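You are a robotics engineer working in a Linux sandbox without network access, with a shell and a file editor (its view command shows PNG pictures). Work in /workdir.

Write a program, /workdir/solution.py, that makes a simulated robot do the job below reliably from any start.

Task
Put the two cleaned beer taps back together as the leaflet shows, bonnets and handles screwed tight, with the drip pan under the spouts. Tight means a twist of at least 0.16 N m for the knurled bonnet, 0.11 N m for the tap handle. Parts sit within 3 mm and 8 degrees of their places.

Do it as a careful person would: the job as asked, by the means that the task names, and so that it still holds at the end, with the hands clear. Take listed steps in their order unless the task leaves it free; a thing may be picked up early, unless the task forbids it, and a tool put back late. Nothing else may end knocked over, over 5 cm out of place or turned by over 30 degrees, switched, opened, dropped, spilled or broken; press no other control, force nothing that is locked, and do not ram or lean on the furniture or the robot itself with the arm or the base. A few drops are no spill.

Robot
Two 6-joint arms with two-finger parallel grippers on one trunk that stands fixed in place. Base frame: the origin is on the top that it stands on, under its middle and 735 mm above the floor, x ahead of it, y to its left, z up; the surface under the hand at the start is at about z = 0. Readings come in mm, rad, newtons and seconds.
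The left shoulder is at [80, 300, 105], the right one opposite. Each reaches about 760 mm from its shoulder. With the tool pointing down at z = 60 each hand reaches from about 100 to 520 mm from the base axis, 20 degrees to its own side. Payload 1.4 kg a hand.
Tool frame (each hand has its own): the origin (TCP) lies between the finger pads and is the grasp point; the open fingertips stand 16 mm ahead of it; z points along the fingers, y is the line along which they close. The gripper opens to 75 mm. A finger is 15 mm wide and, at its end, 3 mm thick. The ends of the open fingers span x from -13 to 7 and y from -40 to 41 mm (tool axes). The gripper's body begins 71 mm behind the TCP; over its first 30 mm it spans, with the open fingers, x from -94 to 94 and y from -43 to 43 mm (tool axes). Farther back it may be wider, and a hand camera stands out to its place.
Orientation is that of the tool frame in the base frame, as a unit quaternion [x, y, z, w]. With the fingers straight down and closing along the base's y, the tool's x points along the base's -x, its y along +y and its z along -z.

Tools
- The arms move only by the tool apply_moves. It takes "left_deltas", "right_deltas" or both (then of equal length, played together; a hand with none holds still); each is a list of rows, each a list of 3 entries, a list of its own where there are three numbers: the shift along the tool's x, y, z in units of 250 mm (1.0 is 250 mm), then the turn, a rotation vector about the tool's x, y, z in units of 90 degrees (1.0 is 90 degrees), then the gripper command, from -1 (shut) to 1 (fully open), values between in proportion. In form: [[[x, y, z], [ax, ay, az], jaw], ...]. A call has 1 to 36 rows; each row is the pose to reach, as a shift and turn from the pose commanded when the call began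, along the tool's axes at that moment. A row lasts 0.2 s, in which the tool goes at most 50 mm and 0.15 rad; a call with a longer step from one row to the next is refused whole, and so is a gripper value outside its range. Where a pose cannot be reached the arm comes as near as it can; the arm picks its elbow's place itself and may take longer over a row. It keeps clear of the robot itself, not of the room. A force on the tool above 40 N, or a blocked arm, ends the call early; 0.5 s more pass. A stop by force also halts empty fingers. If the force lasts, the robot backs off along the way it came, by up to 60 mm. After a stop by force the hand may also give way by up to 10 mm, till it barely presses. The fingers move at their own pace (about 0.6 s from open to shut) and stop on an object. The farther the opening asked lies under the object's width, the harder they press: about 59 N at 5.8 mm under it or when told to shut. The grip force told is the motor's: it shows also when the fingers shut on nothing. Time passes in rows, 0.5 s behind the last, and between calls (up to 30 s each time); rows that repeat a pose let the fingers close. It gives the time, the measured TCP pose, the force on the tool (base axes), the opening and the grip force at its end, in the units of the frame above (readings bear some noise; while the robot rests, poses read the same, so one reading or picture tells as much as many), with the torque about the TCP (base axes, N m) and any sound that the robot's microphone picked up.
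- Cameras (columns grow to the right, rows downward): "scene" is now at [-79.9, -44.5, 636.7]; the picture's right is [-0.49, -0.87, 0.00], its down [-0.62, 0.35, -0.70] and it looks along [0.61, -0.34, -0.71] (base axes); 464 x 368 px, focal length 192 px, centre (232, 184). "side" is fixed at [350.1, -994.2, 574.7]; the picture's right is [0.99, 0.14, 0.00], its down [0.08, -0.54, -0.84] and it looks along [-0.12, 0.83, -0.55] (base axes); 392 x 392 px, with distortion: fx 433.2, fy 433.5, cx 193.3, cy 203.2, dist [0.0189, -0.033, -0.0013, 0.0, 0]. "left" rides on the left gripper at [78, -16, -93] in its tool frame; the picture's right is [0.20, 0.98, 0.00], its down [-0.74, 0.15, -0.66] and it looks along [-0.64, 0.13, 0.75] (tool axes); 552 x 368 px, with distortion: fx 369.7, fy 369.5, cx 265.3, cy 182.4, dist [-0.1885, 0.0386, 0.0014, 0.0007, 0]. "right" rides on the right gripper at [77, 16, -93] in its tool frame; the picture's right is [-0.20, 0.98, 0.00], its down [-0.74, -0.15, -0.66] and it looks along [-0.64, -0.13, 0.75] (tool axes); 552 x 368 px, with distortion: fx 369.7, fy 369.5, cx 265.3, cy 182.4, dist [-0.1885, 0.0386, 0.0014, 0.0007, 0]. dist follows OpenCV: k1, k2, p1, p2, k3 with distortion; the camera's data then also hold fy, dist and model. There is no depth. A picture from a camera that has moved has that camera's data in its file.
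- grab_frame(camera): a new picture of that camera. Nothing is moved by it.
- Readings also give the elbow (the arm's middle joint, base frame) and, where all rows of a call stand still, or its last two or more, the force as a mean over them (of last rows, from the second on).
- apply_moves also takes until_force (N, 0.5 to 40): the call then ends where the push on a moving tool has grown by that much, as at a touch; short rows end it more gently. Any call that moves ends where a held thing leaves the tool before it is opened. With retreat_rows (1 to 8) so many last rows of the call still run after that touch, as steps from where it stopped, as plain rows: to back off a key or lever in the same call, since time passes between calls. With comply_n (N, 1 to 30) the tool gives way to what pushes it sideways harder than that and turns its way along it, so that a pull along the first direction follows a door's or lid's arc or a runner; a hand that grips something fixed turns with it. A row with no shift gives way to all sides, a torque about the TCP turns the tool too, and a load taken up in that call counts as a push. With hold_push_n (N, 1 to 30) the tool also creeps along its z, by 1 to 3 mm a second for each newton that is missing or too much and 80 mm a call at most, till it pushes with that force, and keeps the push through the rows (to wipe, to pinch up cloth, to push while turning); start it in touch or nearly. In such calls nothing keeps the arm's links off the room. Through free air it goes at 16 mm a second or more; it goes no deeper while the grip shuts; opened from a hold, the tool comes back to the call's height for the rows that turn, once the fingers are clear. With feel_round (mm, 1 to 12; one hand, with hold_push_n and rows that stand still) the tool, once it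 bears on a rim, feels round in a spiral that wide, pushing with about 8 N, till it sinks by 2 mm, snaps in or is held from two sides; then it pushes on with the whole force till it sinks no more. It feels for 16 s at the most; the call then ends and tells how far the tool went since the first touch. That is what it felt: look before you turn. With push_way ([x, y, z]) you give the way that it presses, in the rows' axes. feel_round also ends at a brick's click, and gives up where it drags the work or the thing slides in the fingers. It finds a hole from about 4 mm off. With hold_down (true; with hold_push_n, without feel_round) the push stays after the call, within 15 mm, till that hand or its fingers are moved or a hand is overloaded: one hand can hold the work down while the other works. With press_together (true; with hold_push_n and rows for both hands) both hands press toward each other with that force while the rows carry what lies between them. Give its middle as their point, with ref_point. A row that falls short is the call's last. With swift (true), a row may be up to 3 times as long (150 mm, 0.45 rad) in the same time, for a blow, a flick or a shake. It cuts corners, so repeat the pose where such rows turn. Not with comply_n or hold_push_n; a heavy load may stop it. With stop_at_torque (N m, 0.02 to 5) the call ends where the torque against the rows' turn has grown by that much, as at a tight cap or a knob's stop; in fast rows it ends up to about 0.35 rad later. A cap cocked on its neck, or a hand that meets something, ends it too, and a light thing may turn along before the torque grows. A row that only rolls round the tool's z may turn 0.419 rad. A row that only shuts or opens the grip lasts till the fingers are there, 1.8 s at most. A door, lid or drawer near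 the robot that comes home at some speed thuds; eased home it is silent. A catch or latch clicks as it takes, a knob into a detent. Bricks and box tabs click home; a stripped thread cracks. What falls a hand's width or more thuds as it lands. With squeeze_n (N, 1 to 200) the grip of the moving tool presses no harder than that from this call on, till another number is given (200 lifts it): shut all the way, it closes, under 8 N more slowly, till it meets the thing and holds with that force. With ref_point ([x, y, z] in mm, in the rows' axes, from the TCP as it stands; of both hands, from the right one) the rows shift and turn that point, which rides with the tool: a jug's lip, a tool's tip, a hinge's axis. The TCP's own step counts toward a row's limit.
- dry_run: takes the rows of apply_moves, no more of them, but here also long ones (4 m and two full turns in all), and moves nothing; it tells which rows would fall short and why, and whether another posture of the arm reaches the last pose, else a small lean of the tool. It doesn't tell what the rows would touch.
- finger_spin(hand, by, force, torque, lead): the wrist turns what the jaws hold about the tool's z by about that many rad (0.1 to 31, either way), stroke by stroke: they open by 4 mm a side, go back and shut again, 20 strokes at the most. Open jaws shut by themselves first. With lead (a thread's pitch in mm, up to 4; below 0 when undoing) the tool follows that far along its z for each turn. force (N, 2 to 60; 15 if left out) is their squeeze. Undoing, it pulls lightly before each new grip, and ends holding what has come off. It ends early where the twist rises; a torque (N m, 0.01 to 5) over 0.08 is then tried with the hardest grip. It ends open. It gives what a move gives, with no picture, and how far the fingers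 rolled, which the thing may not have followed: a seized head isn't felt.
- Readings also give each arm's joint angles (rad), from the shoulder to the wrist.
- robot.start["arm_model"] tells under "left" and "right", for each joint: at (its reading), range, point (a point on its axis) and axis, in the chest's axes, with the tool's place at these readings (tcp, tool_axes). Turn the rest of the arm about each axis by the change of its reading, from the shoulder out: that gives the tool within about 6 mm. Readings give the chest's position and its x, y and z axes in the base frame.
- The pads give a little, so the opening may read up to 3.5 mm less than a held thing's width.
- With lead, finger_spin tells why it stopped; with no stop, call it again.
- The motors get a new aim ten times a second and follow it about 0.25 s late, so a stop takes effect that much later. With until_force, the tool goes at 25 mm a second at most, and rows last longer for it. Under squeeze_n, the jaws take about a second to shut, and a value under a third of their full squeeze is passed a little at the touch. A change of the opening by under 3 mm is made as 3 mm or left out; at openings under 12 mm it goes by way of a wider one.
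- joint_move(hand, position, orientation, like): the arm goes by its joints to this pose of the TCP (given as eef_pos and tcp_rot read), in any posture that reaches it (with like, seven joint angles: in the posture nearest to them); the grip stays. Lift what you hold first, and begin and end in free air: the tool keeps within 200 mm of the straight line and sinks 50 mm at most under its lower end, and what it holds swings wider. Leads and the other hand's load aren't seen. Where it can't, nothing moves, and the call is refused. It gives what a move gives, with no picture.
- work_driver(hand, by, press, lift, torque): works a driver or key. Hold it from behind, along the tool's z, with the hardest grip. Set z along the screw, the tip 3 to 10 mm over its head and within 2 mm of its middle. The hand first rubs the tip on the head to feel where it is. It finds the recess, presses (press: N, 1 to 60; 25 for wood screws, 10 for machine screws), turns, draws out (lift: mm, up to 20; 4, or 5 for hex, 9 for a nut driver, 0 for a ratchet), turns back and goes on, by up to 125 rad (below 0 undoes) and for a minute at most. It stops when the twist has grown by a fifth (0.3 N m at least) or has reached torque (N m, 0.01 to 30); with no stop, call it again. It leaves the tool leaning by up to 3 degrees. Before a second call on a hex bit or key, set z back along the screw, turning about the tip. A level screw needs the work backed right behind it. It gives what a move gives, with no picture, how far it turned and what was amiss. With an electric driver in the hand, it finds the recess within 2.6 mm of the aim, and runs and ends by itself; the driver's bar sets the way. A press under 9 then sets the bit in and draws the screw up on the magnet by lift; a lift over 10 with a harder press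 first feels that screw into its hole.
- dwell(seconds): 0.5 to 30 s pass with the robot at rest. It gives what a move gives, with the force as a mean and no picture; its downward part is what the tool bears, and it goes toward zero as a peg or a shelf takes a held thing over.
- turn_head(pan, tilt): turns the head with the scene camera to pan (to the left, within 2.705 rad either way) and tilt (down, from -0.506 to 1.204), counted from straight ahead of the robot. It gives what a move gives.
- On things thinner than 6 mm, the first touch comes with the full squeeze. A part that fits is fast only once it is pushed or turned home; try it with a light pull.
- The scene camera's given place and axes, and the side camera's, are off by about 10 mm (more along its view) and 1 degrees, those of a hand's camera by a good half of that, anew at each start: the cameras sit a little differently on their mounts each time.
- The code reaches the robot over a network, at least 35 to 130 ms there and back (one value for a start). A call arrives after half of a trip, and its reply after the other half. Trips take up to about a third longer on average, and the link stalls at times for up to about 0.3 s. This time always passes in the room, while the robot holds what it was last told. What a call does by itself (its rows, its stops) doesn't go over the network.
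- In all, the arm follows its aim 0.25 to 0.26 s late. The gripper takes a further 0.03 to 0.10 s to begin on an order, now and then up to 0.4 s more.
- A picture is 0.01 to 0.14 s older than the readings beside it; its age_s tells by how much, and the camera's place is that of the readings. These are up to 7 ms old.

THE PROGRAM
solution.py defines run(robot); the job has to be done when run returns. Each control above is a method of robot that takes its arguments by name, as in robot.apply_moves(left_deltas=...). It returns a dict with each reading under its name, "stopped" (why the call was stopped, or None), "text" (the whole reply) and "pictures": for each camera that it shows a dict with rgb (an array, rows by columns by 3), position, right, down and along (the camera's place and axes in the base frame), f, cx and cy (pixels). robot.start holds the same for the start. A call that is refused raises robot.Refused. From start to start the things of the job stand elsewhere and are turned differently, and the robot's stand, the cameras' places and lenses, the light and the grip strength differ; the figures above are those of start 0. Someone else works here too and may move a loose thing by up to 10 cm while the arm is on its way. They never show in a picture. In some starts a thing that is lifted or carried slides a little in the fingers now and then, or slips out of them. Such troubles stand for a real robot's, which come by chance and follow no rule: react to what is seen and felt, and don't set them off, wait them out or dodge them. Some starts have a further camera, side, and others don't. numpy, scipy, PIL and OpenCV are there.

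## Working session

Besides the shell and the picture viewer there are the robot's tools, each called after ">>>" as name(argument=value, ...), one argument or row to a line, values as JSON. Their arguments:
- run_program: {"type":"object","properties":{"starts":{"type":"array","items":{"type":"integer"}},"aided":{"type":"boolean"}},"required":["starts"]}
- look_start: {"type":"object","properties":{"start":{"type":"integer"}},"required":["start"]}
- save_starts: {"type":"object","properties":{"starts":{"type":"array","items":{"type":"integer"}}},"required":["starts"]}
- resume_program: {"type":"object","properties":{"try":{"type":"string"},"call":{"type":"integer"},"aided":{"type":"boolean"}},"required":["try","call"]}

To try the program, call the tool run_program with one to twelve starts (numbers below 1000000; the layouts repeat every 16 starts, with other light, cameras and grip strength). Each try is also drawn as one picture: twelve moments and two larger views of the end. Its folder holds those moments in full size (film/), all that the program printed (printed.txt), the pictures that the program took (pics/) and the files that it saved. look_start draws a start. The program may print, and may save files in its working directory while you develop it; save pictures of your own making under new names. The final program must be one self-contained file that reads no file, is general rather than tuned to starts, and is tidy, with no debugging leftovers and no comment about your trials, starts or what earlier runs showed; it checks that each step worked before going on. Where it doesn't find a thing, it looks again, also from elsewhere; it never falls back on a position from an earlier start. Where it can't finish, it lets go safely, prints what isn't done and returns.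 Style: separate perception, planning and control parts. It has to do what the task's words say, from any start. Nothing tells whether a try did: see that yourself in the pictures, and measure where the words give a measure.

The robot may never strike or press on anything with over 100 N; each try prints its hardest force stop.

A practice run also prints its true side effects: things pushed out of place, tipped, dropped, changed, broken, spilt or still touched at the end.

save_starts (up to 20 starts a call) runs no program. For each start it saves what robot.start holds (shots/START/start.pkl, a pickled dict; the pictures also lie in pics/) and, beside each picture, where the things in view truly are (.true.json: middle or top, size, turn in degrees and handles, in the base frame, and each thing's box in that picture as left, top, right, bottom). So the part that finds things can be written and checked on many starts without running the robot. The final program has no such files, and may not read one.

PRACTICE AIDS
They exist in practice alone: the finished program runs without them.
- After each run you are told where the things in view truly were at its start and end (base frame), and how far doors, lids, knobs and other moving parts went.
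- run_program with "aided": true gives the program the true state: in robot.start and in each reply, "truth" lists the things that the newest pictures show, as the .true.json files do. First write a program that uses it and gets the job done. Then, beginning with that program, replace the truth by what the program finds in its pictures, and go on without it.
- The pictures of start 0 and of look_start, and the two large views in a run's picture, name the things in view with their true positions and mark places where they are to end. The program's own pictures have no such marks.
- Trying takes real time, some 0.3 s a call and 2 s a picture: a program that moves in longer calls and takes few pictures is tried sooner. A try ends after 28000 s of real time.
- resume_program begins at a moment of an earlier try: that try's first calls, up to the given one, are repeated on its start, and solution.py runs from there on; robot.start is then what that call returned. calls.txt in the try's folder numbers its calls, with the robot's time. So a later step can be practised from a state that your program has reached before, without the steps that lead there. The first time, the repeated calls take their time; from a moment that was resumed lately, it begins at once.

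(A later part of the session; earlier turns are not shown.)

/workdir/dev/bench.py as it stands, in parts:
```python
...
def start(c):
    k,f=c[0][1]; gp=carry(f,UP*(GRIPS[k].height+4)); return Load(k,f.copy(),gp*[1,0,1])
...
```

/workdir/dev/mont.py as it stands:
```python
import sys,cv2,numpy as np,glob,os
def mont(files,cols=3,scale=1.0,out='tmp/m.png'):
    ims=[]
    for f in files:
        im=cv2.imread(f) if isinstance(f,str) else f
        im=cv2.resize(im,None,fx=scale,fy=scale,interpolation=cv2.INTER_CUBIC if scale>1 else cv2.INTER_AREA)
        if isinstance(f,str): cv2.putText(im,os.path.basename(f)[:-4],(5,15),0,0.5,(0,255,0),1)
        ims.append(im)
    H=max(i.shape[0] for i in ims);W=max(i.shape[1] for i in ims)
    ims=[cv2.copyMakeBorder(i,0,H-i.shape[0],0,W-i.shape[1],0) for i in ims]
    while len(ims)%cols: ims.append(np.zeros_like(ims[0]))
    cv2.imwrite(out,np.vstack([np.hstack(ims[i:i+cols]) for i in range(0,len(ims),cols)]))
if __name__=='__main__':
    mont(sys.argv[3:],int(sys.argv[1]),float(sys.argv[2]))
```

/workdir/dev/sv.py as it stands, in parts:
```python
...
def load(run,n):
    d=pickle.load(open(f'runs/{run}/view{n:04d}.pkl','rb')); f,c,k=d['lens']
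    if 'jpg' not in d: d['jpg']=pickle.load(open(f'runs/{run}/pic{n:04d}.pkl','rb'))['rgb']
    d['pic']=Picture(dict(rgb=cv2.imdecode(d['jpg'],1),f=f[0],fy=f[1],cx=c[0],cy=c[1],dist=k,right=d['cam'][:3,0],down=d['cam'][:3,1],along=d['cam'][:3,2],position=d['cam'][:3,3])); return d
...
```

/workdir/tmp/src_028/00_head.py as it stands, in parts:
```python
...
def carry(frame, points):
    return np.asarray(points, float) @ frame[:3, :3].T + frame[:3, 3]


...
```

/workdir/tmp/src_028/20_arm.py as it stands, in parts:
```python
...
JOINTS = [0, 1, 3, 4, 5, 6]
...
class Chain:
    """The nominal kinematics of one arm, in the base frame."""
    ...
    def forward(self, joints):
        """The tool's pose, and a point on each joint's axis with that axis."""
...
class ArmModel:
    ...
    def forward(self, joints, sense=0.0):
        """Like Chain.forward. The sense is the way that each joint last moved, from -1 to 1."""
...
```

```bash
cd /workdir && cat dev/harness.py dev/noscrew.py dev/e10.py; grep -n "out of reach\|fell short\|short" runs/030_start28/trace.txt | cut -c1-600 | head
```

```text
# ---- dev harness
import pickle,time,sys,traceback
np.set_printoptions(precision=1,suppress=True,linewidth=200)
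class Rec:
    def __init__(s,robot):
        s._r=robot; s.start=robot.start; s.Refused=robot.Refused; s.n=0; s.log=[]; s.clock=0; s.truth=None
    def __getattr__(s,n):
        if n.startswith('_'): raise AttributeError(n)
        f=getattr(s._r,n)
        def g(**kw):
            s.n+=1; r=f(**kw); s.clock=r.get('clock',s.clock); s.truth=r.get('truth',s.truth)
            if n not in ('grab_frame','dry_run'):
                if r['stopped'] or any(not l.startswith(('left_','right','chest','head','clock')) for l in r['text'].strip().split('\n')): say('!!',n,[l for l in r['text'].split('\n') if not l.startswith(('left_','right','chest','head','clock'))])
            if n=='grab_frame':
                d=dict(r['pictures'][kw['camera']]); d['rgb']=cv2.imencode('.png',np.asarray(d['rgb']))[1]; pickle.dump(d,open(f'pic{s.n:04d}.pkl','wb'))
            s.log.append((s.n,n,{k:v for k,v in r.items() if k!='pictures' and not k.startswith('left')}))
            return r
        return g
    def __getstate__(s): return dict(n=s.n)
REC=None; TRACE=open('trace.txt','w'); NV=[0]
def say(*a):
    print(f'[{REC.n}|{REC.clock:.0f}]',*a,file=TRACE,flush=True)
def save_view(w,view,tag=''):
    pic=view.picture; cam=w.world.camera(view); NV[0]+=1
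    d=dict(joints=view.joints,sense=view.sense,lens=(pic.focal,pic.centre,pic.distortion),cam=cam,mount=w.arm.mount,tool=w.arm.forward(view.joints,view.sense)[0],opening=w.servo.opening,
           things=[(t.kind,t.pose) for t in w.world.things],held=getattr(w,'held',None) and (w.held.kind,w.held.pose),n=REC.n,tag=tag)
    pickle.dump(d,open(f'view{REC.n:04d}.pkl','wb'))
_look=Worker.look
def look(w,*a,**k):
    before=w.tool(); v=_look(w,*a,**k); e=twist_between(before,w.tool())*[1,1,1,1e3,1e3,1e3]
    h=getattr(w,'held',None)
    say('look',w.tool()[:3,3],'corr',e,' '.join(f'{t.kind[:2]}{t.match*100:.0f}' for t in w.world.things if t.seen>=10 and (t.kind not in('holder',) and (t.match<.6 or t.kind=='stand' or np.linalg.norm((t.position-w.tool()[:3,3])[:2])<60))),*(['held',h.position,np.degrees(h.pose[:3,2]),round(h.match,2),h.seen] if h else []))
    save_view(w,v); return v
Worker.look=look
def checkpoint(w,name):
    pickle.dump(w.__dict__ and dump_state(w),open(f'ck_{name}.pkl','wb')); say('CHECKPOINT',name,'call',REC.n)
def dump_state(o,memo=None):
    memo={} if memo is None else memo
    if id(o) in memo: return memo[id(o)]
    if isinstance(o,Rec): return ('@robot',)
    if type(o).__name__ in globals() and isinstance(globals()[type(o).__name__],type) and hasattr(o,'__dict__') and type(o).__module__==Rec.__module__:
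        r=memo[id(o)]={'@class':type(o).__name__}; r.update({k:dump_state(v,memo) for k,v in o.__dict__.items()}); return r
    if isinstance(o,list): return [dump_state(v,memo) for v in o]
    if isinstance(o,dict): return {k:dump_state(v,memo) for k,v in o.items() if k!='pictures'}
    return o
def load_state(o,memo=None):
    memo={} if memo is None else memo
    if id(o) in memo: return memo[id(o)]
    if isinstance(o,tuple) and len(o)==1 and o[0]=='@robot': return REC
    if isinstance(o,dict) and '@class' in o:
        r=memo[id(o)]=object.__new__(globals()[o['@class']]); r.__dict__.update({k:load_state(v,memo) for k,v in o.items() if k!='@class'}); return r
    if isinstance(o,list): return [load_state(v,memo) for v in o]
    if isinstance(o,dict): return {k:load_state(v,memo) for k,v in o.items()}
    return o
def restore(run,name):
    return load_state(pickle.load(open(f'/workdir/runs/{run}/ck_{name}.pkl','rb')))
def sync(w): w.servo._take(REC.start); w.servo.rest()
def st(w,tag,*names):
    S=w.servo; say(tag,'lag',(S.command-S.joints)*1e3,'F',S.reading('ft_force'),'T',np.round(S.reading('torque'),2).tolist(),'tip',carry(inverse(w.stand.pose)@w.tool(),TIP),'yaw',round(np.degrees(wrapped(heading(w.tool())+np.pi)),1),tru(*names))
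real_run=run
def main(robot): real_run(robot)
def run(robot):
    global REC
    REC=Rec(robot); t0=time.time(); pickle.dump(dict(robot.start),open('start.pkl','wb'))
    try: main(REC)
    except Exception: say(traceback.format_exc()); print(traceback.format_exc()[-900:])
    finally: pickle.dump(REC.log,open('log.pkl','wb')); print('real',round(time.time()-t0),'cpu',round(time.process_time()),'calls',REC.n)
def _wrap(cls,name,after):
    f=getattr(cls,name)
    def g(s,*a,**k):
        n=REC.n; r=f(s,*a,**k); after(s,REC.n-n,*a,**k); return r
    setattr(cls,name,g)
_wrap(Worker,'trim',lambda w,n,point,goal,*a,**k: say('trim',n,np.round(goal-carry(w.tool(),point),2).tolist()))
_wrap(Worker,'glide',lambda w,n,tool,*a,**k: say('glide err',twist_between(w.tool(),tool)*[1,1,1,1e3,1e3,1e3],'F',w.servo.reading('ft_force')))
_wrap(Worker,'dip',lambda w,n,point,depth,*a,**k: say('dip',depth,'at',carry(inverse(w.stand.pose)@w.tool(),point),'F',w.servo.reading('ft_force')))
_wrap(Servo,'grip',lambda s,n,*a,**k: say('grip',a,s.opening,s.reading('finger_force')))
_wrap(Servo,'shake_to',lambda s,n,target,chosen=1.0,*a,**k: say('  shake',np.round((target-s.joints)*1e3,1)*chosen,'sag',s.sag*1e3))
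_wrap(Worker,'slide',lambda w,n,tool,*a,**k: say('slide err',twist_between(w.tool(),tool)*[1,1,1,1e3,1e3,1e3],'F',w.servo.reading('ft_force')))
def rel(w,t): f=inverse(w.stand.pose)@t.pose; return t.kind,f[:3,3],np.degrees([heading(f),f[0,2],f[1,2]]),round(t.match,2)
def by_y(w,kind,high=False): return sorted([t for t in w.world.of_kind(kind) if (t.position[2]>100)==high],key=lambda t:t.position[1])
def tru(*names):
    return [(t['name'].split()[-1],t['centre'],t['yaw'],t['tilt'],t['foot_top_z']) for t in REC.truth or [] if t['name'].split()[-1] in names and (t['centre'][2]>100 or 'pan' in t['name'])]

def _tinit(s,m): Exception.__init__(s,m); say('TROUBLE',m,' <- '+' '.join(f.name for f in traceback.extract_stack()[-6:-1]))
Trouble.__init__=_tinit
_carry_out=carry_out
def carry_out(w,key,put,finish):
    name=key if isinstance(key,str) else f'{key[0]}{key[1]}'
    checkpoint(w,name)
    def fin(w): checkpoint(w,name+'f'); finish(w)
    _carry_out(w,key,put,finish and fin); k=key if isinstance(key,str) else key[0]
    say('DONE',name,*rel(w,w.fitted[key]),tru(k))
def go_on(w,first,last=None):
    names=[t[1] if isinstance(t[1],str) else f'{t[1][0]}{t[1][1]}' for t in leaflet()]
    try:
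        for t in leaflet()[names.index(first):None if last is None else names.index(last)+1]: carry_out(w,*t[1:])
    except Trouble as e: print('stopped',e)
    if last is None: withdraw(w)
    else: checkpoint(w,'end')
_wrap(Worker,'swing',lambda w,n,start,pivot,angle,*a,**k: say('swing',round(angle,2),'T',round(w.servo.reading('torque')[2],2),'off',pivot-carry(w.tool(),TIP)))
_wrap(Worker,'survey',lambda w,n: say('SURVEY',[(t.kind,t.position.round().astype(int).tolist(),t.sightings) for t in w.world.things]))
_wrap(Worker,'let_go',lambda w,n,*a,**k: say('let go',tru(w.taken_from.kind)))
_inspect=inspect
def inspect(kind,w,side):
    _inspect(kind,w,side); part=w.fitted[kind,side]; say('inspect True',*rel(w,part),part.seen,tru(part.kind))
_sis=seal_in_socket
def seal_in_socket(*a):
    r=_sis(*a); say('seal state',r,tru('seal')); return r
_pos=pan_at_stand
def pan_at_stand(*a):
    r=_pos(*a); say('pan fit',r.pose[:3,3],round(r.score,2),tru('pan')); return r
_shove=shove
def shove(w,axes,start,end):
    say('shove',start,end,*rel(w,w.fitted['pan']),tru('pan')); _shove(w,axes,start,end)

def screw_tight(kind,worker,side): worker.rise(GRIPS[kind].clear/2)

# forced drops and forced put-backs
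import os
def _seed(): return int(np.asarray(REC.start['pictures']['right']['rgb']).sum())
def _drop(w,kind):
    say('FORCED DROP',kind); w.servo.grip(GRIPS[kind].opening); w.servo.grip(0,20); w.look()
_tft=take_for_tap; SEEN={}
def take_for_tap(w,kind,side,*a):
    tool=_tft(w,kind,side,*a); SEEN[kind,side]=SEEN.get((kind,side),0)+1
    if SEEN[kind,side]==1:
        rng=np.random.default_rng(REC.n+_seed())
        if kind=='seal' or (kind in('ring','bonnet') and rng.random()<.7):
            w.slide(shifted(w.tool(),level(rng.uniform(0,6.28))*rng.uniform(5,28))); _drop(w,kind)
        else:
            say('FORCED PUT BACK',kind); raise Trouble('forced')
    return tool
_settle=Worker.settle
def settle(w,tool,*a,**k):
    if w.held and w.held.kind=='pan' and 'pan' not in SEEN:
        SEEN['pan']=1; f=np.random.default_rng(_seed()).uniform(-.1,1.1); say('fraction',f,os.getcwd())
        _settle(w,nudged(w.tool(),f*twist_between(w.tool(),tool)),*a,**k); _drop(w,'pan')
    return _settle(w,tool,*a,**k)
Worker.settle=settle
52:[72|134] TROUBLE a pose is out of reach  <- rise g slide line reach
```

```bash
cd /workdir && ls runs | tail -30; ls runs/030_start28
```

```text
027_start42
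027_start44
027_start46
027_start58
027_start60
028_start28
028_start31
028_start32
028_start33
028_start34
028_start35
028_start36
028_start39
028_start40
028_start46
028_start60
029_start28
029_start39
029_start40
029_start43
029_start45
029_start47
030_start28
030_start31
030_start32
030_start39
030_start40
030_start43
030_start45
030_start47
calls.txt
ck_pan.pkl
film
film.png
log.pkl
pic0003.pkl
pic0005.pkl
pic0007.pkl
pic0009.pkl
pic0011.pkl
pic0013.pkl
pic0015.pkl
pic0017.pkl
pic0019.pkl
pic0021.pkl
pic0023.pkl
pic0025.pkl
pic0027.pkl
pic0029.pkl
pic0031.pkl
pic0033.pkl
pic0035.pkl
pic0037.pkl
pic0039.pkl
pic0041.pkl
pic0044.pkl
pic0046.pkl
pic0049.pkl
pic0057.pkl
pic0060.pkl
pic0062.pkl
pic0064.pkl
pic0067.pkl
pic0069.pkl
pics
printed.txt
solution.py
start.pkl
trace.txt
view0009.pkl
view0011.pkl
view0013.pkl
view0015.pkl
view0017.pkl
view0019.pkl
view0021.pkl
view0023.pkl
view0025.pkl
view0027.pkl
view0029.pkl
view0031.pkl
view0033.pkl
view0035.pkl
view0037.pkl
view0039.pkl
view0041.pkl
view0044.pkl
view0046.pkl
view0049.pkl
view0057.pkl
view0060.pkl
view0062.pkl
view0064.pkl
view0067.pkl
view0069.pkl
```

```bash
cd /workdir && sed -n 36,60p runs/030_start28/trace.txt | cut -c1-260; python - <<'E'
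import pickle
L=pickle.load(open('/workdir/runs/030_start28/log.pkl','rb'))
for n,name,r in L:
    if 68<=n<=73: print(n,name,[l for l in r['text'].split('\n') if not l.startswith(('left_','chest','head'))])
E
```

```text
[52|90] grip (68,) 67.8 0.1
[53|95] grip (0, 20) 0.0 16.4
[53|95] TROUBLE the pan is not in the fingers  <- bring_pan settle _drop look look
[54|97] grip (30,) 30.0 0.1
[55|99] slide err [ 0.4 -0.6  1.9 -2.2  3.1 -1.4] F [-0.3 -3.5 -4.2]
[57|101] look [ 225.1 -327.   138.5] corr [ 1.2 -1.   0.1 -5.5 -7.  -2.4] st68
[60|112] look [ 246.  -269.6   89.8] corr [-0.4  0.4  0.7  3.3 -2.7  7.8] st66 pa81
[62|113] look [ 240.5 -270.    43.7] corr [-0.9 -0.2 -0.5 -0.5  0.3 -3.3] st68 pa80
[63|117] glide err [  2.   -0.1   1.    0.1 -15.2   0. ] F [ 2.7 -0.8 -0.7]
[64|117] look [ 246.8 -270.6   21.7] corr [ 0.8 -0.2 -0.2 -0.9 -1.6 -0.8] st55 pa78
[65|121]   shake [ 0.  -0.7  0.  -3.2  0.  -0. ] sag [ 0.   0.   0.  -1.2  0.   0. ]
[65|121] trim 1 [0.5, 0.06, -0.16]
[66|123] grip (0, 25) 49.7 21.8
[67|123] look [ 248.7 -271.7   22. ] corr [ 1.1 -1.  -1.2 -4.8 -2.2 -8.4] st68 held [-0.   0.  23.3] [ -0.    0.1 -57.3] 0.77 151
[68|125] slide err [0.5 0.1 1.8 0.1 0.8 0.1] F [ 0.6  0.5 -5.5]
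[69|125] look [ 248.  -270.8   50.3] corr [-0.2  0.9  0.1  2.1 -0.7  4.8] st66 ha44 held [ 0.   0.  23.3] [ -0.    0.2 -57.3] 0.74 151
[72|134] TROUBLE a pose is out of reach  <- rise g slide line reach
[73|136] grip (75.0,) 74.8 0.1
68 apply_moves ['clock: 125.3', 'right_eef_pos: [253.7, -267.1, 59.8]', 'right_tcp_rot: [0.724, 0.69, 0.006, -0.004]', 'right_ft_force: [0.6, 0.5, -5.5]', 'right_torque: [0.01, -0.09, -0.01]', 'right_opening: 49.7', 'right_finger_force: 22.2', 'right_joint angles: [-0.07, -0.283, 0.0, 2.33, 1.093, 1.557, 1.55]', 'right_elbow: [7.0, -296.0, 358.9]', "right joints allow a turn about the tool's z of: [0.349, -4.014]"]
69 grab_frame ['taken']
70 apply_moves ['clock: 133.5', 'right_eef_pos: [213.4, -269.5, 65.8]', 'right_tcp_rot: [-0.043, 0.993, -0.031, 0.108]', 'right_ft_force: [4.9, -0.7, 1.5]', 'right_torque: [0.06, 0.08, -0.07]', 'right_opening: 49.7', 'right_finger_force: 21.9', 'right_joint angles: [0.264, -0.469, 0.0, 2.402, 1.011, 1.676, 0.166]', 'right_elbow: [-36.2, -325.9, 340.0]', "right hand out of reach, approached as far as the arm can: row 32 (row 32: the arm would meet the robot's body; short by 2.0 mm and 0.087 rad)", "right joints allow a turn about the tool's z of: [1.92, 0.0]"]
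71 joint_move ['clock: 134.3', 'right_eef_pos: [213.4, -269.6, 65.8]', 'right_tcp_rot: [-0.043, 0.993, -0.031, 0.108]', 'right_ft_force: [0.6, -0.4, -0.2]', 'right_torque: [-0.02, 0.0, 0.0]', 'right_opening: 49.7', 'right_finger_force: 21.8', 'right_joint angles: [0.262, -0.469, 0.0, 2.402, 1.011, 1.676, 0.164]', 'right_elbow: [-35.9, -326.0, 341.0]']
73 apply_moves ['clock: 135.7', 'right_eef_pos: [213.4, -269.7, 65.8]', 'right_tcp_rot: [-0.043, 0.993, -0.03, 0.108]', 'right_ft_force: [-0.2, 0.2, 0.1]', 'right_mean force: [0.03, -0.14, -0.1]', 'right_torque: [0.01, 0.0, 0.0]', 'right_opening: 74.8', 'right_finger_force: 0.1', 'right_joint angles: [0.262, -0.468, 0.0, 2.402, 1.011, 1.676, 0.164]', 'right_elbow: [-35.9, -326.0, 341.0]', "right joints allow a turn about the tool's z of: [1.745, 0.0]"]
```

```bash
cd /workdir && python - <<'E'
import pickle,glob,re
import numpy as np
np.set_printoptions(precision=2,suppress=True)
for f in sorted(glob.glob('runs/0[0-3]*_start*/log.pkl')):
    try: L=pickle.load(open(f,'rb'))
    except Exception as e: continue
    for x in L:
        if len(x)!=3 or not isinstance(x[2],dict): continue
        n,name,r=x
        t=r.get('text','')
        if name=='dry_run' or n=='dry_run': continue
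        if 'out of reach' in t:
            print(f,n if isinstance(n,int) else '',[l for l in t.split('\n') if 'out of reach' in l][0][:300], np.array(r['right_joint angles']), r['right_eef_pos'])
E
```

```text
runs/005_start1/log.pkl  right hand out of reach, approached as far as the arm can: row 2 (row 2: the arm would meet the robot's body; short by 10.0 mm and 0.07 rad) [ 0.2  -0.7   0.    2.42  0.82  1.58  0.01] [256.8, -261.1, 107.1]
runs/005_start2/log.pkl  right hand out of reach, approached as far as the arm can: row 2 (row 2: the arm would meet the robot's body; short by 5.0 mm and 0.035 rad) [ 0.2  -0.73  0.    2.42  0.83  1.57  0.01] [256.3, -260.8, 113.6]
runs/005_start4/log.pkl  right hand out of reach, approached as far as the arm can: row 2 (row 2: the arm would meet the robot's body; short by 8.0 mm and 0.052 rad) [ 0.2  -0.72  0.    2.42  0.82  1.58  0.  ] [256.7, -261.6, 111.2]
runs/006_start1/log.pkl  left hand out of reach, approached as far as the arm can: row 2 (row 2: the arm would meet the other arm; short by 25.0 mm and 0.07 rad) [0.73 0.23 0.   1.69 1.21 1.58 0.2 ] [272.5, -100.8, 94.7]
runs/006_start1/log.pkl  right hand out of reach, approached as far as the arm can: row 2 (row 2: the arm would meet the other arm; short by 0.0 mm and 0.052 rad) [ 0.74  0.29  0.    1.44  1.42  1.58 -0.21] [291.0, -102.4, 140.6]
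runs/006_start1/log.pkl  right hand out of reach, approached as far as the arm can: row 1 (row 1: the arm would meet the other arm; short by 1.0 mm and 0.14 rad) [ 0.74  0.29  0.    1.44  1.42  1.58 -0.23] [291.2, -102.8, 140.6]
runs/006_start1/log.pkl  right hand out of reach, approached as far as the arm can: row 4 (row 4: joint 6 at its end (1 is at the shoulder); short by 2.0 mm and 0.157 rad) [0.58 0.06 0.   1.71 1.39 1.58 2.04] [293.0, -101.8, 138.6]
runs/006_start1/log.pkl  right hand out of reach, approached as far as the arm can: row 1 (row 1: joint 6 at its end (1 is at the shoulder); short by 0.0 mm and 0.105 rad) [0.58 0.06 0.   1.71 1.39 1.58 2.05] [293.8, -102.1, 138.4]
runs/023_start1/log.pkl 435 right hand out of reach, approached as far as the arm can: row 1 (row 1: the arm can't take that pose from this posture; short by 0.0 mm and 0.087 rad) [-0.05  0.17  0.    1.51  1.33  1.63  0.43] [368.6, -307.0, 153.2]
runs/030_start28/log.pkl 70 right hand out of reach, approached as far as the arm can: row 32 (row 32: the arm would meet the robot's body; short by 2.0 mm and 0.087 rad) [ 0.26 -0.47  0.    2.4   1.01  1.68  0.17] [213.4, -269.5, 65.8]
```

```bash
cd /workdir && export PYTHONPATH=$PYTHONPATH:dev && cat dev/S.py && python - <<'E'
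from S import *
import pickle,glob
np.set_printoptions(precision=2,suppress=True)
st=pickle.load(open('runs/030_start28/start.pkl','rb'))
ch=Chain(st,'right')
foot=ch.pivots[0]*[1,1,0]
print(ch.pivots, ch.low, ch.high)
def d(j):
    tool,p,_=ch.forward(j)
    a=np.linspace(foot,p[1],5); b=np.linspace(p[1],p[2],12)
    c=carry(tool,[77,16,-93])
    return np.linalg.norm(a-c,axis=1).min(),np.linalg.norm(b-c,axis=1).min(), c
for j in ([0.264,-0.469,2.402,1.011,1.676,0.166],[.2,-.7,2.42,.82,1.58,0.01],[.2,-.73,2.42,.83,1.57,0.01]): print(d(np.array(j)))
R=[]
for f in sorted(glob.glob('runs/02[6-9]_start*/log.pkl')+glob.glob('runs/030_start*/log.pkl')):
    L=pickle.load(open(f,'rb'))
    best=None
    for n,name,r in L:
        if 'right_joint angles' in r and name!='grab_frame':
            j=np.array(r['right_joint angles'])[JOINTS]; x=min(d(j)[:2])
            if best is None or x<best[0]: best=(round(x,1),f,n,j)
    R.append(best)
for b in sorted(R,key=lambda b:b[0])[:16]: print(b)
E
```

```text
"""dev: loads src/*.py into this namespace"""
import glob as _g,pickle,sys,time,json,os
for _f in sorted(_g.glob('/workdir/src/*.py')): exec(compile(open(_f).read(),_f,'exec'))
from mont import mont
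np.set_printoptions(precision=2,suppress=True,linewidth=200)
def overlay(pic,pixels,s=2,flip=False,cols=None,gamma=1.0):
    im=cv2.resize((255*(pic.rgb[:,:,::-1]/255)**gamma).astype('u1'),None,fx=s,fy=s,interpolation=cv2.INTER_CUBIC)
    for i,v in enumerate(pixels): cv2.circle(im,tuple(((v+.5)*s*4-2).astype(int).tolist()),3,(0,255,0) if cols is None else cols[i],-1,cv2.LINE_AA,2)
    return im[::-1,::-1].copy() if flip else im
[[  60.  -300.    64. ]
 [  70.4 -317.1  104.9]
 [  75.2 -325.1  368.8]
 [ 205.5 -540.9  377.8]
 [ 226.2 -575.2  304.1]
 [ 205.9 -541.6  268.5]] [-2.58 -1.54  0.03 -1.54  0.03 -2.06] [3.02 2.06 2.85 1.54 3.11 2.06]
(np.float64(63.852958749279125), np.float64(63.852958749279125), array([ 116.64, -255.78,  139.07]))
(np.float64(75.56989445420102), np.float64(75.56989445420102), array([ 139.99, -266.88,  139.8 ]))
(np.float64(74.17795512790879), np.float64(74.17795512790879), array([ 136.83, -266.77,  141.98]))
(np.float64(63.7), 'runs/030_start28/log.pkl', 71, array([ 0.26, -0.47,  2.4 ,  1.01,  1.68,  0.16]))
(np.float64(98.0), 'runs/030_start47/log.pkl', 98, array([ 0.3 , -0.26,  2.17,  1.25,  1.56, -0.52]))
(np.float64(99.1), 'runs/030_start31/log.pkl', 123, array([-0.5 , -0.33,  1.99,  1.37,  1.58, -0.01]))
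(np.float64(106.1), 'runs/030_start32/log.pkl', 153, array([-0.5 , -0.32,  1.98,  1.33,  1.52, -0.02]))
(np.float64(108.5), 'runs/030_start39/log.pkl', 62, array([ 0.75, -0.7 ,  2.61,  0.91,  1.88, -0.84]))
(np.float64(109.7), 'runs/026_start19/log.pkl', 73, array([ 0.09, -0.28,  2.11,  1.11,  1.6 ,  0.03]))
(np.float64(111.4), 'runs/028_start33/log.pkl', 61, array([ 0.09, -0.26,  2.1 ,  1.12,  1.59,  0.02]))
(np.float64(111.6), 'runs/026_start27/log.pkl', 74, array([ 0.04, -0.28,  2.12,  1.12,  1.57,  0.08]))
(np.float64(111.8), 'runs/028_start60/log.pkl', 58, array([ 0.04, -0.27,  2.11,  1.12,  1.57,  0.07]))
(np.float64(113.3), 'runs/028_start32/log.pkl', 61, array([ 0.06, -0.27,  2.11,  1.1 ,  1.52,  0.03]))
(np.float64(113.4), 'runs/029_start47/log.pkl', 64, array([ 0.1 , -0.24,  2.08,  1.15,  1.59,  0.06]))
(np.float64(113.5), 'runs/028_start31/log.pkl', 77, array([ 0.09, -0.24,  2.09,  1.13,  1.58,  0.05]))
(np.float64(113.7), 'runs/028_start35/log.pkl', 75, array([ 0.11, -0.26,  2.1 ,  1.1 ,  1.61,  0.05]))
(np.float64(113.7), 'runs/028_start46/log.pkl', 74, array([ 0.1 , -0.18,  2.05,  1.18,  1.58,  0.  ]))
(np.float64(114.0), 'runs/026_start30/log.pkl', 59, array([ 0.1 , -0.18,  2.05,  1.17,  1.59,  0.01]))
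(np.float64(114.3), 'runs/028_start36/log.pkl', 59, array([ 0.11, -0.2 ,  2.06,  1.16,  1.62,  0.06]))
```

```bash
cd /workdir && grep -H "grip (16\|grip (0, 8)\|FORCED DROP seal\|TROUBLE the seal" runs/029_start*/trace.txt runs/030_start*/trace.txt | sed 's/runs.//;s/.trace.txt//' | cut -c1-130
```

```text
029_start39:[86|170] grip (0, 8) 17.1 7.8
029_start39:[118|226] grip (0, 8) 17.0 6.5
029_start39:[143|269] grip (0, 8) 16.8 6.7
029_start39:[147|274] FORCED DROP seal
029_start39:[149|278] TROUBLE the seal is not in the fingers  <- put_on_tap bring_seal take_for_tap look look
029_start39:[160|293] grip (0, 8) 8.6 8.5
029_start39:[160|293] TROUBLE the seal is not in the fingers  <- take_for_tap take_for_tap take look look
029_start39:[171|308] grip (0, 8) 9.0 6.7
029_start39:[171|308] TROUBLE the seal is not in the fingers  <- take_for_tap take_for_tap take look look
029_start39:[187|337] grip (0, 8) 7.2 28.2
029_start39:[187|337] TROUBLE the seal is not in the fingers  <- take_for_tap take_for_tap take look look
029_start39:[198|352] grip (0, 8) 6.9 57.1
029_start39:[198|352] TROUBLE the seal is not in the fingers  <- take_for_tap take_for_tap take look look
029_start40:[87|168] grip (0, 8) 17.0 6.5
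029_start40:[116|214] grip (0, 8) 17.0 6.3
029_start40:[147|266] grip (0, 8) 17.0 9.3
029_start40:[151|271] FORCED DROP seal
029_start40:[153|275] TROUBLE the seal is not in the fingers  <- put_on_tap bring_seal take_for_tap look look
029_start40:[169|303] grip (0, 8) 0.7 0.1
029_start40:[169|303] TROUBLE the seal is not in the fingers  <- take_for_tap take_for_tap take look look
029_start40:[185|332] grip (0, 8) 7.5 20.7
029_start40:[185|332] TROUBLE the seal is not in the fingers  <- take_for_tap take_for_tap take look look
029_start40:[201|362] grip (0, 8) 9.2 6.1
029_start40:[201|362] TROUBLE the seal is not in the fingers  <- take_for_tap take_for_tap take look look
029_start40:[217|391] grip (0, 8) 7.5 23.2
029_start40:[217|391] TROUBLE the seal is not in the fingers  <- take_for_tap take_for_tap take look look
029_start43:[91|180] grip (0, 8) 17.0 10.9
029_start43:[117|222] grip (0, 8) 17.0 10.5
029_start43:[141|260] grip (0, 8) 16.7 11.0
029_start43:[145|264] FORCED DROP seal
029_start43:[147|267] TROUBLE the seal is not in the fingers  <- put_on_tap bring_seal take_for_tap look look
029_start43:[163|296] grip (0, 8) 0.0 40.3
029_start43:[163|296] TROUBLE the seal is not in the fingers  <- take_for_tap take_for_tap take look look
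029_start43:[179|325] grip (0, 8) 0.0 39.9
029_start43:[179|325] TROUBLE the seal is not in the fingers  <- take_for_tap take_for_tap take look look
029_start43:[195|355] grip (0, 8) 0.0 38.6
029_start43:[195|355] TROUBLE the seal is not in the fingers  <- take_for_tap take_for_tap take look look
029_start43:[211|384] grip (0, 8) 0.0 40.4
029_start43:[211|384] TROUBLE the seal is not in the fingers  <- take_for_tap take_for_tap take look look
029_start45:[85|168] grip (0, 8) 17.1 7.1
029_start45:[114|215] grip (0, 8) 17.1 6.8
029_start45:[140|258] grip (0, 8) 16.9 6.8
029_start45:[144|264] FORCED DROP seal
029_start45:[146|267] TROUBLE the seal is not in the fingers  <- put_on_tap bring_seal take_for_tap look look
029_start45:[162|296] grip (0, 8) 7.3 20.6
029_start45:[162|296] TROUBLE the seal is not in the fingers  <- take_for_tap take_for_tap take look look
029_start45:[178|326] grip (0, 8) 7.5 19.1
029_start45:[178|326] TROUBLE the seal is not in the fingers  <- take_for_tap take_for_tap take look look
029_start45:[194|354] grip (0, 8) 8.8 6.1
029_start45:[194|354] TROUBLE the seal is not in the fingers  <- take_for_tap take_for_tap take look look
029_start45:[210|384] grip (0, 8) 7.5 17.8
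029_start45:[210|384] TROUBLE the seal is not in the fingers  <- take_for_tap take_for_tap take look look
029_start47:[90|183] grip (0, 8) 17.1 9.8
029_start47:[117|225] grip (0, 8) 17.1 7.2
029_start47:[142|266] grip (0, 8) 16.8 6.4
029_start47:[146|270] FORCED DROP seal
029_start47:[148|275] TROUBLE the seal is not in the fingers  <- put_on_tap bring_seal take_for_tap look look
029_start47:[162|298] grip (0, 8) 8.0 11.5
029_start47:[162|298] TROUBLE the seal is not in the fingers  <- take_for_tap take_for_tap take look look
029_start47:[178|328] grip (0, 8) 9.1 5.5
029_start47:[178|328] TROUBLE the seal is not in the fingers  <- take_for_tap take_for_tap take look look
029_start47:[194|357] grip (0, 8) 8.0 9.5
029_start47:[194|357] TROUBLE the seal is not in the fingers  <- take_for_tap take_for_tap take look look
029_start47:[206|375] grip (0, 8) 8.4 7.4
029_start47:[206|375] TROUBLE the seal is not in the fingers  <- take_for_tap take_for_tap take look look
030_start31:[114|244] grip (16, 8) 17.1 7.2
030_start31:[118|248] FORCED DROP seal
030_start31:[120|252] TROUBLE the seal is not in the fingers  <- bring_seal take_for_tap _drop look look
030_start31:[132|269] grip (16, 8) 17.6 0.1
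030_start31:[163|315] grip (16, 8) 17.6 0.1
030_start31:[208|394] grip (16, 8) 17.6 0.0
030_start31:[254|477] grip (16, 8) 13.9 0.5
030_start32:[124|249] grip (16, 8) 17.2 8.0
030_start32:[128|253] FORCED DROP seal
030_start32:[130|257] TROUBLE the seal is not in the fingers  <- bring_seal take_for_tap _drop look look
030_start32:[146|286] grip (16, 8) 17.7 0.1
030_start32:[150|289] TROUBLE the seal is not in the fingers  <- run carry_out carry_out put_on_tap bring_seal
030_start32:[166|319] grip (16, 8) 15.6 1.0
030_start32:[193|360] TROUBLE the seal is not where it should be  <- carry_out carry_out fin seat_seal miss
030_start32:[209|392] grip (16, 8) 15.8 0.7
030_start32:[254|486] TROUBLE the seal is not where it should be  <- carry_out carry_out fin seat_seal miss
030_start32:[270|518] grip (16, 8) 15.0 0.4
030_start32:[303|578] TROUBLE the seal is not where it should be  <- carry_out carry_out fin seat_seal miss
030_start39:[98|222] grip (16, 8) 17.1 7.7
030_start39:[102|226] FORCED DROP seal
030_start39:[104|229] TROUBLE the seal is not in the fingers  <- bring_seal take_for_tap _drop look look
030_start40:[100|220] grip (16, 8) 17.0 10.1
030_start40:[104|224] FORCED DROP seal
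030_start40:[106|228] TROUBLE the seal is not in the fingers  <- bring_seal take_for_tap _drop look look
030_start40:[121|255] grip (16, 8) 17.7 0.1
030_start40:[164|338] grip (16, 8) 17.7 0.1
030_start40:[209|425] grip (16, 8) 14.3 0.9
030_start40:[241|486] TROUBLE the seal is not where it should be  <- bring_seal take_for_tap take_for_tap take miss
030_start43:[134|273] grip (16, 8) 17.0 10.9
030_start43:[138|276] FORCED DROP seal
030_start43:[140|280] TROUBLE the seal is not in the fingers  <- bring_seal take_for_tap _drop look look
030_start45:[126|256] grip (16, 8) 17.1 7.2
030_start45:[130|260] FORCED DROP seal
030_start45:[132|263] TROUBLE the seal is not in the fingers  <- bring_seal take_for_tap _drop look look
030_start47:[146|301] grip (16, 8) 16.8 10.6
030_start47:[150|305] FORCED DROP seal
030_start47:[152|309] TROUBLE the seal is not in the fingers  <- bring_seal take_for_tap _drop look look
030_start47:[164|326] grip (16, 8) 14.3 0.6
030_start47:[205|404] grip (16, 8) 16.8 6.7
030_start47:[209|407] FORCED DROP seal
030_start47:[211|412] TROUBLE the seal is not in the fingers  <- bring_seal take_for_tap _drop look look
030_start47:[227|440] grip (16, 8) 16.8 0.2
030_start47:[231|443] TROUBLE the seal is not in the fingers  <- run carry_out carry_out put_on_tap bring_seal
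030_start47:[242|458] grip (16, 8) 15.4 1.2
```

```bash
cd /workdir && grep -n "CHECKPOINT handle-1 " runs/030_start47/trace.txt; awk '/CHECKPOINT handle-1 /{f=1} f{print; n++} n>16{exit}' runs/030_start47/trace.txt | cut -c1-200; grep -B6 "CHECKPOINT handle-1 " runs/030_start47/trace.txt | cut -c1-200; for r in 026_start19 028_start31; do awk '/CHECKPOINT handle-1 /{f=1} f{print; n++} n>5{exit}' runs/$r/trace.txt | cut -c1-200; done
```

```text
650:[624|1188] CHECKPOINT handle-1 call 624
[624|1188] CHECKPOINT handle-1 call 624
[626|1195] look [ 394.1 -440.   147. ] corr [-0.1 -0.6  0.   0.2 -0.7 -0.9] ha82
[628|1197] look [ 431.  -454.2  104.8] corr [-0.  -0.1 -0.1 -0.1  0.2 -0.1] ha13
[628|1197] TROUBLE the handle is not where it should be  <- bring_handle take_for_tap take_for_tap take miss
[629|1199] grip (61.8,) 61.6 0.0
[630|1201] slide err [-0.1  0.1  1.2  3.3  6.6  1.5] F [-9.3  3.6 -5.8]
[632|1203] look [ 385.8 -436.6  139.9] corr [ 0.5 -1.2  0.7 -2.8 -4.1 -2.6] st70
[634|1205] look [ 394.2 -440.   141.9] corr [-0.6  0.7 -1.1  2.   4.7  1.5] ha82
[636|1206] look [ 429.6 -454.9  106. ] corr [ 0.2  0.2  0.2 -0.  -0.7  0.6] ha80
[637|1213] glide err [ 1.5 -1.  -3.3  3.2  2.6  2. ] F [-0.1  0.7  1.1]
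[638|1213] look [ 432.6 -455.7   58.7] corr [ 0.5 -0.   0.6 -0.8 -2.1  0.6] ha77
[639|1217]   shake [-0.   3.7  0.   1.6 -0.2  0. ] sag [0.  1.7 0.  0.  0.  0. ]
[640|1220]   shake [-0.   3.2 -0.   4.7 -0.  -0. ] sag [0.  2.9 0.  2.7 0.  0. ]
[641|1223]   shake [ 0.  -0.1 -0.   0.4  0.  -0. ] sag [0.  2.9 0.  2.7 0.  0. ]
[641|1223] trim 3 [0.09, 0.09, 0.19]
[642|1225] grip (0, 24) 24.5 20.5
[643|1225] look [ 432.7 -456.7   54.6] corr [-0.1 -0.2 -0.1 -0.2  0.1 -0.4]  held [14.8  0.7 52.8] [-21.   -0.8 -53.3] 0.77 120
[622|1185] look [ 366.1 -210.7  152.9] corr [-0.1  0.4  0.3 -0.3 -0.8  0.6] st78 le77 held [ 2.4 -0.  24.1] [-12.4  -0.2 -55.9] 0.79 136
[623|1187] grip (52,) 51.8 0.1
[623|1187] let go [('bonnet', [372.0, -212.0, 147.0], -118.0, 0, [137.0, 157.0]), ('bonnet', [372.0, -308.0, 147.0], -46.0, 0, [137.0, 157.0])]
[623|1187] CHECKPOINT bonnet1f call 623
[624|1188] slide err [ 0.3 -0.4  2.2  0.7  1.1  0.3] F [-7.9 -3.  -5.7]
[624|1188] DONE bonnet1 bonnet [ -8.5  47.9 128.3] [-0.1 -0.1 -0. ] 0.0 [('bonnet', [372.0, -212.0, 147.0], -118.0, 0, [137.0, 157.0]), ('bonnet', [372.0, -308.0, 147.0], -46.0, 0, [137.0, 157.0])]
[624|1188] CHECKPOINT handle-1 call 624
[594|1164] CHECKPOINT handle-1 call 594
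[596|1171] look [ 391.8 -440.6  146.9] corr [ 0.3 -0.4  0.1 -0.1 -2.1 -1. ] ha83
[598|1172] look [ 422.3 -454.6  106.5] corr [-0.4  0.2 -0.8  1.1  2.6  0.1] ha80
[599|1180] glide err [ 0.3 -0.9 -1.3 -1.  -2.6  0.9] F [-3.2  1.2 -0.2]
[600|1180] look [ 427.9 -455.9   57.2] corr [ 0.9 -0.4  1.1 -1.9 -4.3  0.2] ha77
[601|1182]   shake [ 0.  -3.1 -0.  -2.5 -1.1  0. ] sag [ 0.  -1.1  0.  -0.5  0.   0. ]
[402|781] CHECKPOINT handle-1 call 402
[404|789] look [ 394.3 -439.8  143.4] corr [-0.4 -0.7 -0.2  0.3  0.7 -2.8] ha82
[406|790] look [ 429.2 -453.2  106.7] corr [ 0.1 -0.1  0.1 -0.2 -0.4 -0.1] ha81
[407|797] glide err [ 2.  -0.5 -2.4 -3.1 -4.5 -1.3] F [-1.8  0.7 -0.3]
[408|797] look [ 431.9 -453.6   57.3] corr [ 0.3  0.2  0.3 -0.3 -1.   0.8] st82 ha78
[409|800]   shake [ 0.  -1.   0.  -3.1 -0.  -0. ] sag [ 0.   0.   0.  -1.1  0.   0. ]
```

```bash
cd /workdir && export PYTHONPATH=$PYTHONPATH:dev && python dev/sv.py 030_start47 2 1 626,628,634,636 all; python - <<'E'
import pickle
L=pickle.load(open('/workdir/runs/030_start47/log.pkl','rb'))
for n,name,r in L:
    if 625<=n<=637 and 'truth' in r: print(n,name,[(t['name'],t['centre'],t['tilt']) for t in r['truth'] if 'handle' in t['name']])
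E
```

```text
625 apply_moves [('tap handle', [440.0, -60.0, 53.0], 0), ('tap handle', [440.0, -460.0, 53.0], 0)]
626 grab_frame [('tap handle', [440.0, -60.0, 53.0], 0), ('tap handle', [440.0, -460.0, 53.0], 0)]
627 apply_moves [('tap handle', [440.0, -60.0, 53.0], 0), ('tap handle', [440.0, -460.0, 53.0], 0)]
628 grab_frame [('tap handle', [440.0, -60.0, 53.0], 0), ('tap handle', [440.0, -460.0, 53.0], 0)]
629 apply_moves [('tap handle', [440.0, -60.0, 53.0], 0), ('tap handle', [440.0, -460.0, 53.0], 0)]
630 apply_moves [('tap handle', [440.0, -60.0, 53.0], 0), ('tap handle', [440.0, -460.0, 53.0], 0)]
631 apply_moves [('tap handle', [440.0, -60.0, 53.0], 0), ('tap handle', [440.0, -460.0, 53.0], 0)]
632 grab_frame [('tap handle', [440.0, -60.0, 53.0], 0), ('tap handle', [440.0, -460.0, 53.0], 0)]
633 apply_moves [('tap handle', [440.0, -60.0, 53.0], 0), ('tap handle', [440.0, -460.0, 53.0], 0)]
634 grab_frame [('tap handle', [440.0, -60.0, 53.0], 0), ('tap handle', [440.0, -460.0, 53.0], 0)]
635 apply_moves [('tap handle', [440.0, -60.0, 53.0], 0), ('tap handle', [440.0, -460.0, 53.0], 0)]
636 grab_frame [('tap handle', [440.0, -60.0, 53.0], 0), ('tap handle', [440.0, -460.0, 53.0], 0)]
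637 apply_moves [('tap handle', [440.0, -60.0, 53.0], 0), ('tap handle', [440.0, -460.0, 53.0], 0)]
```

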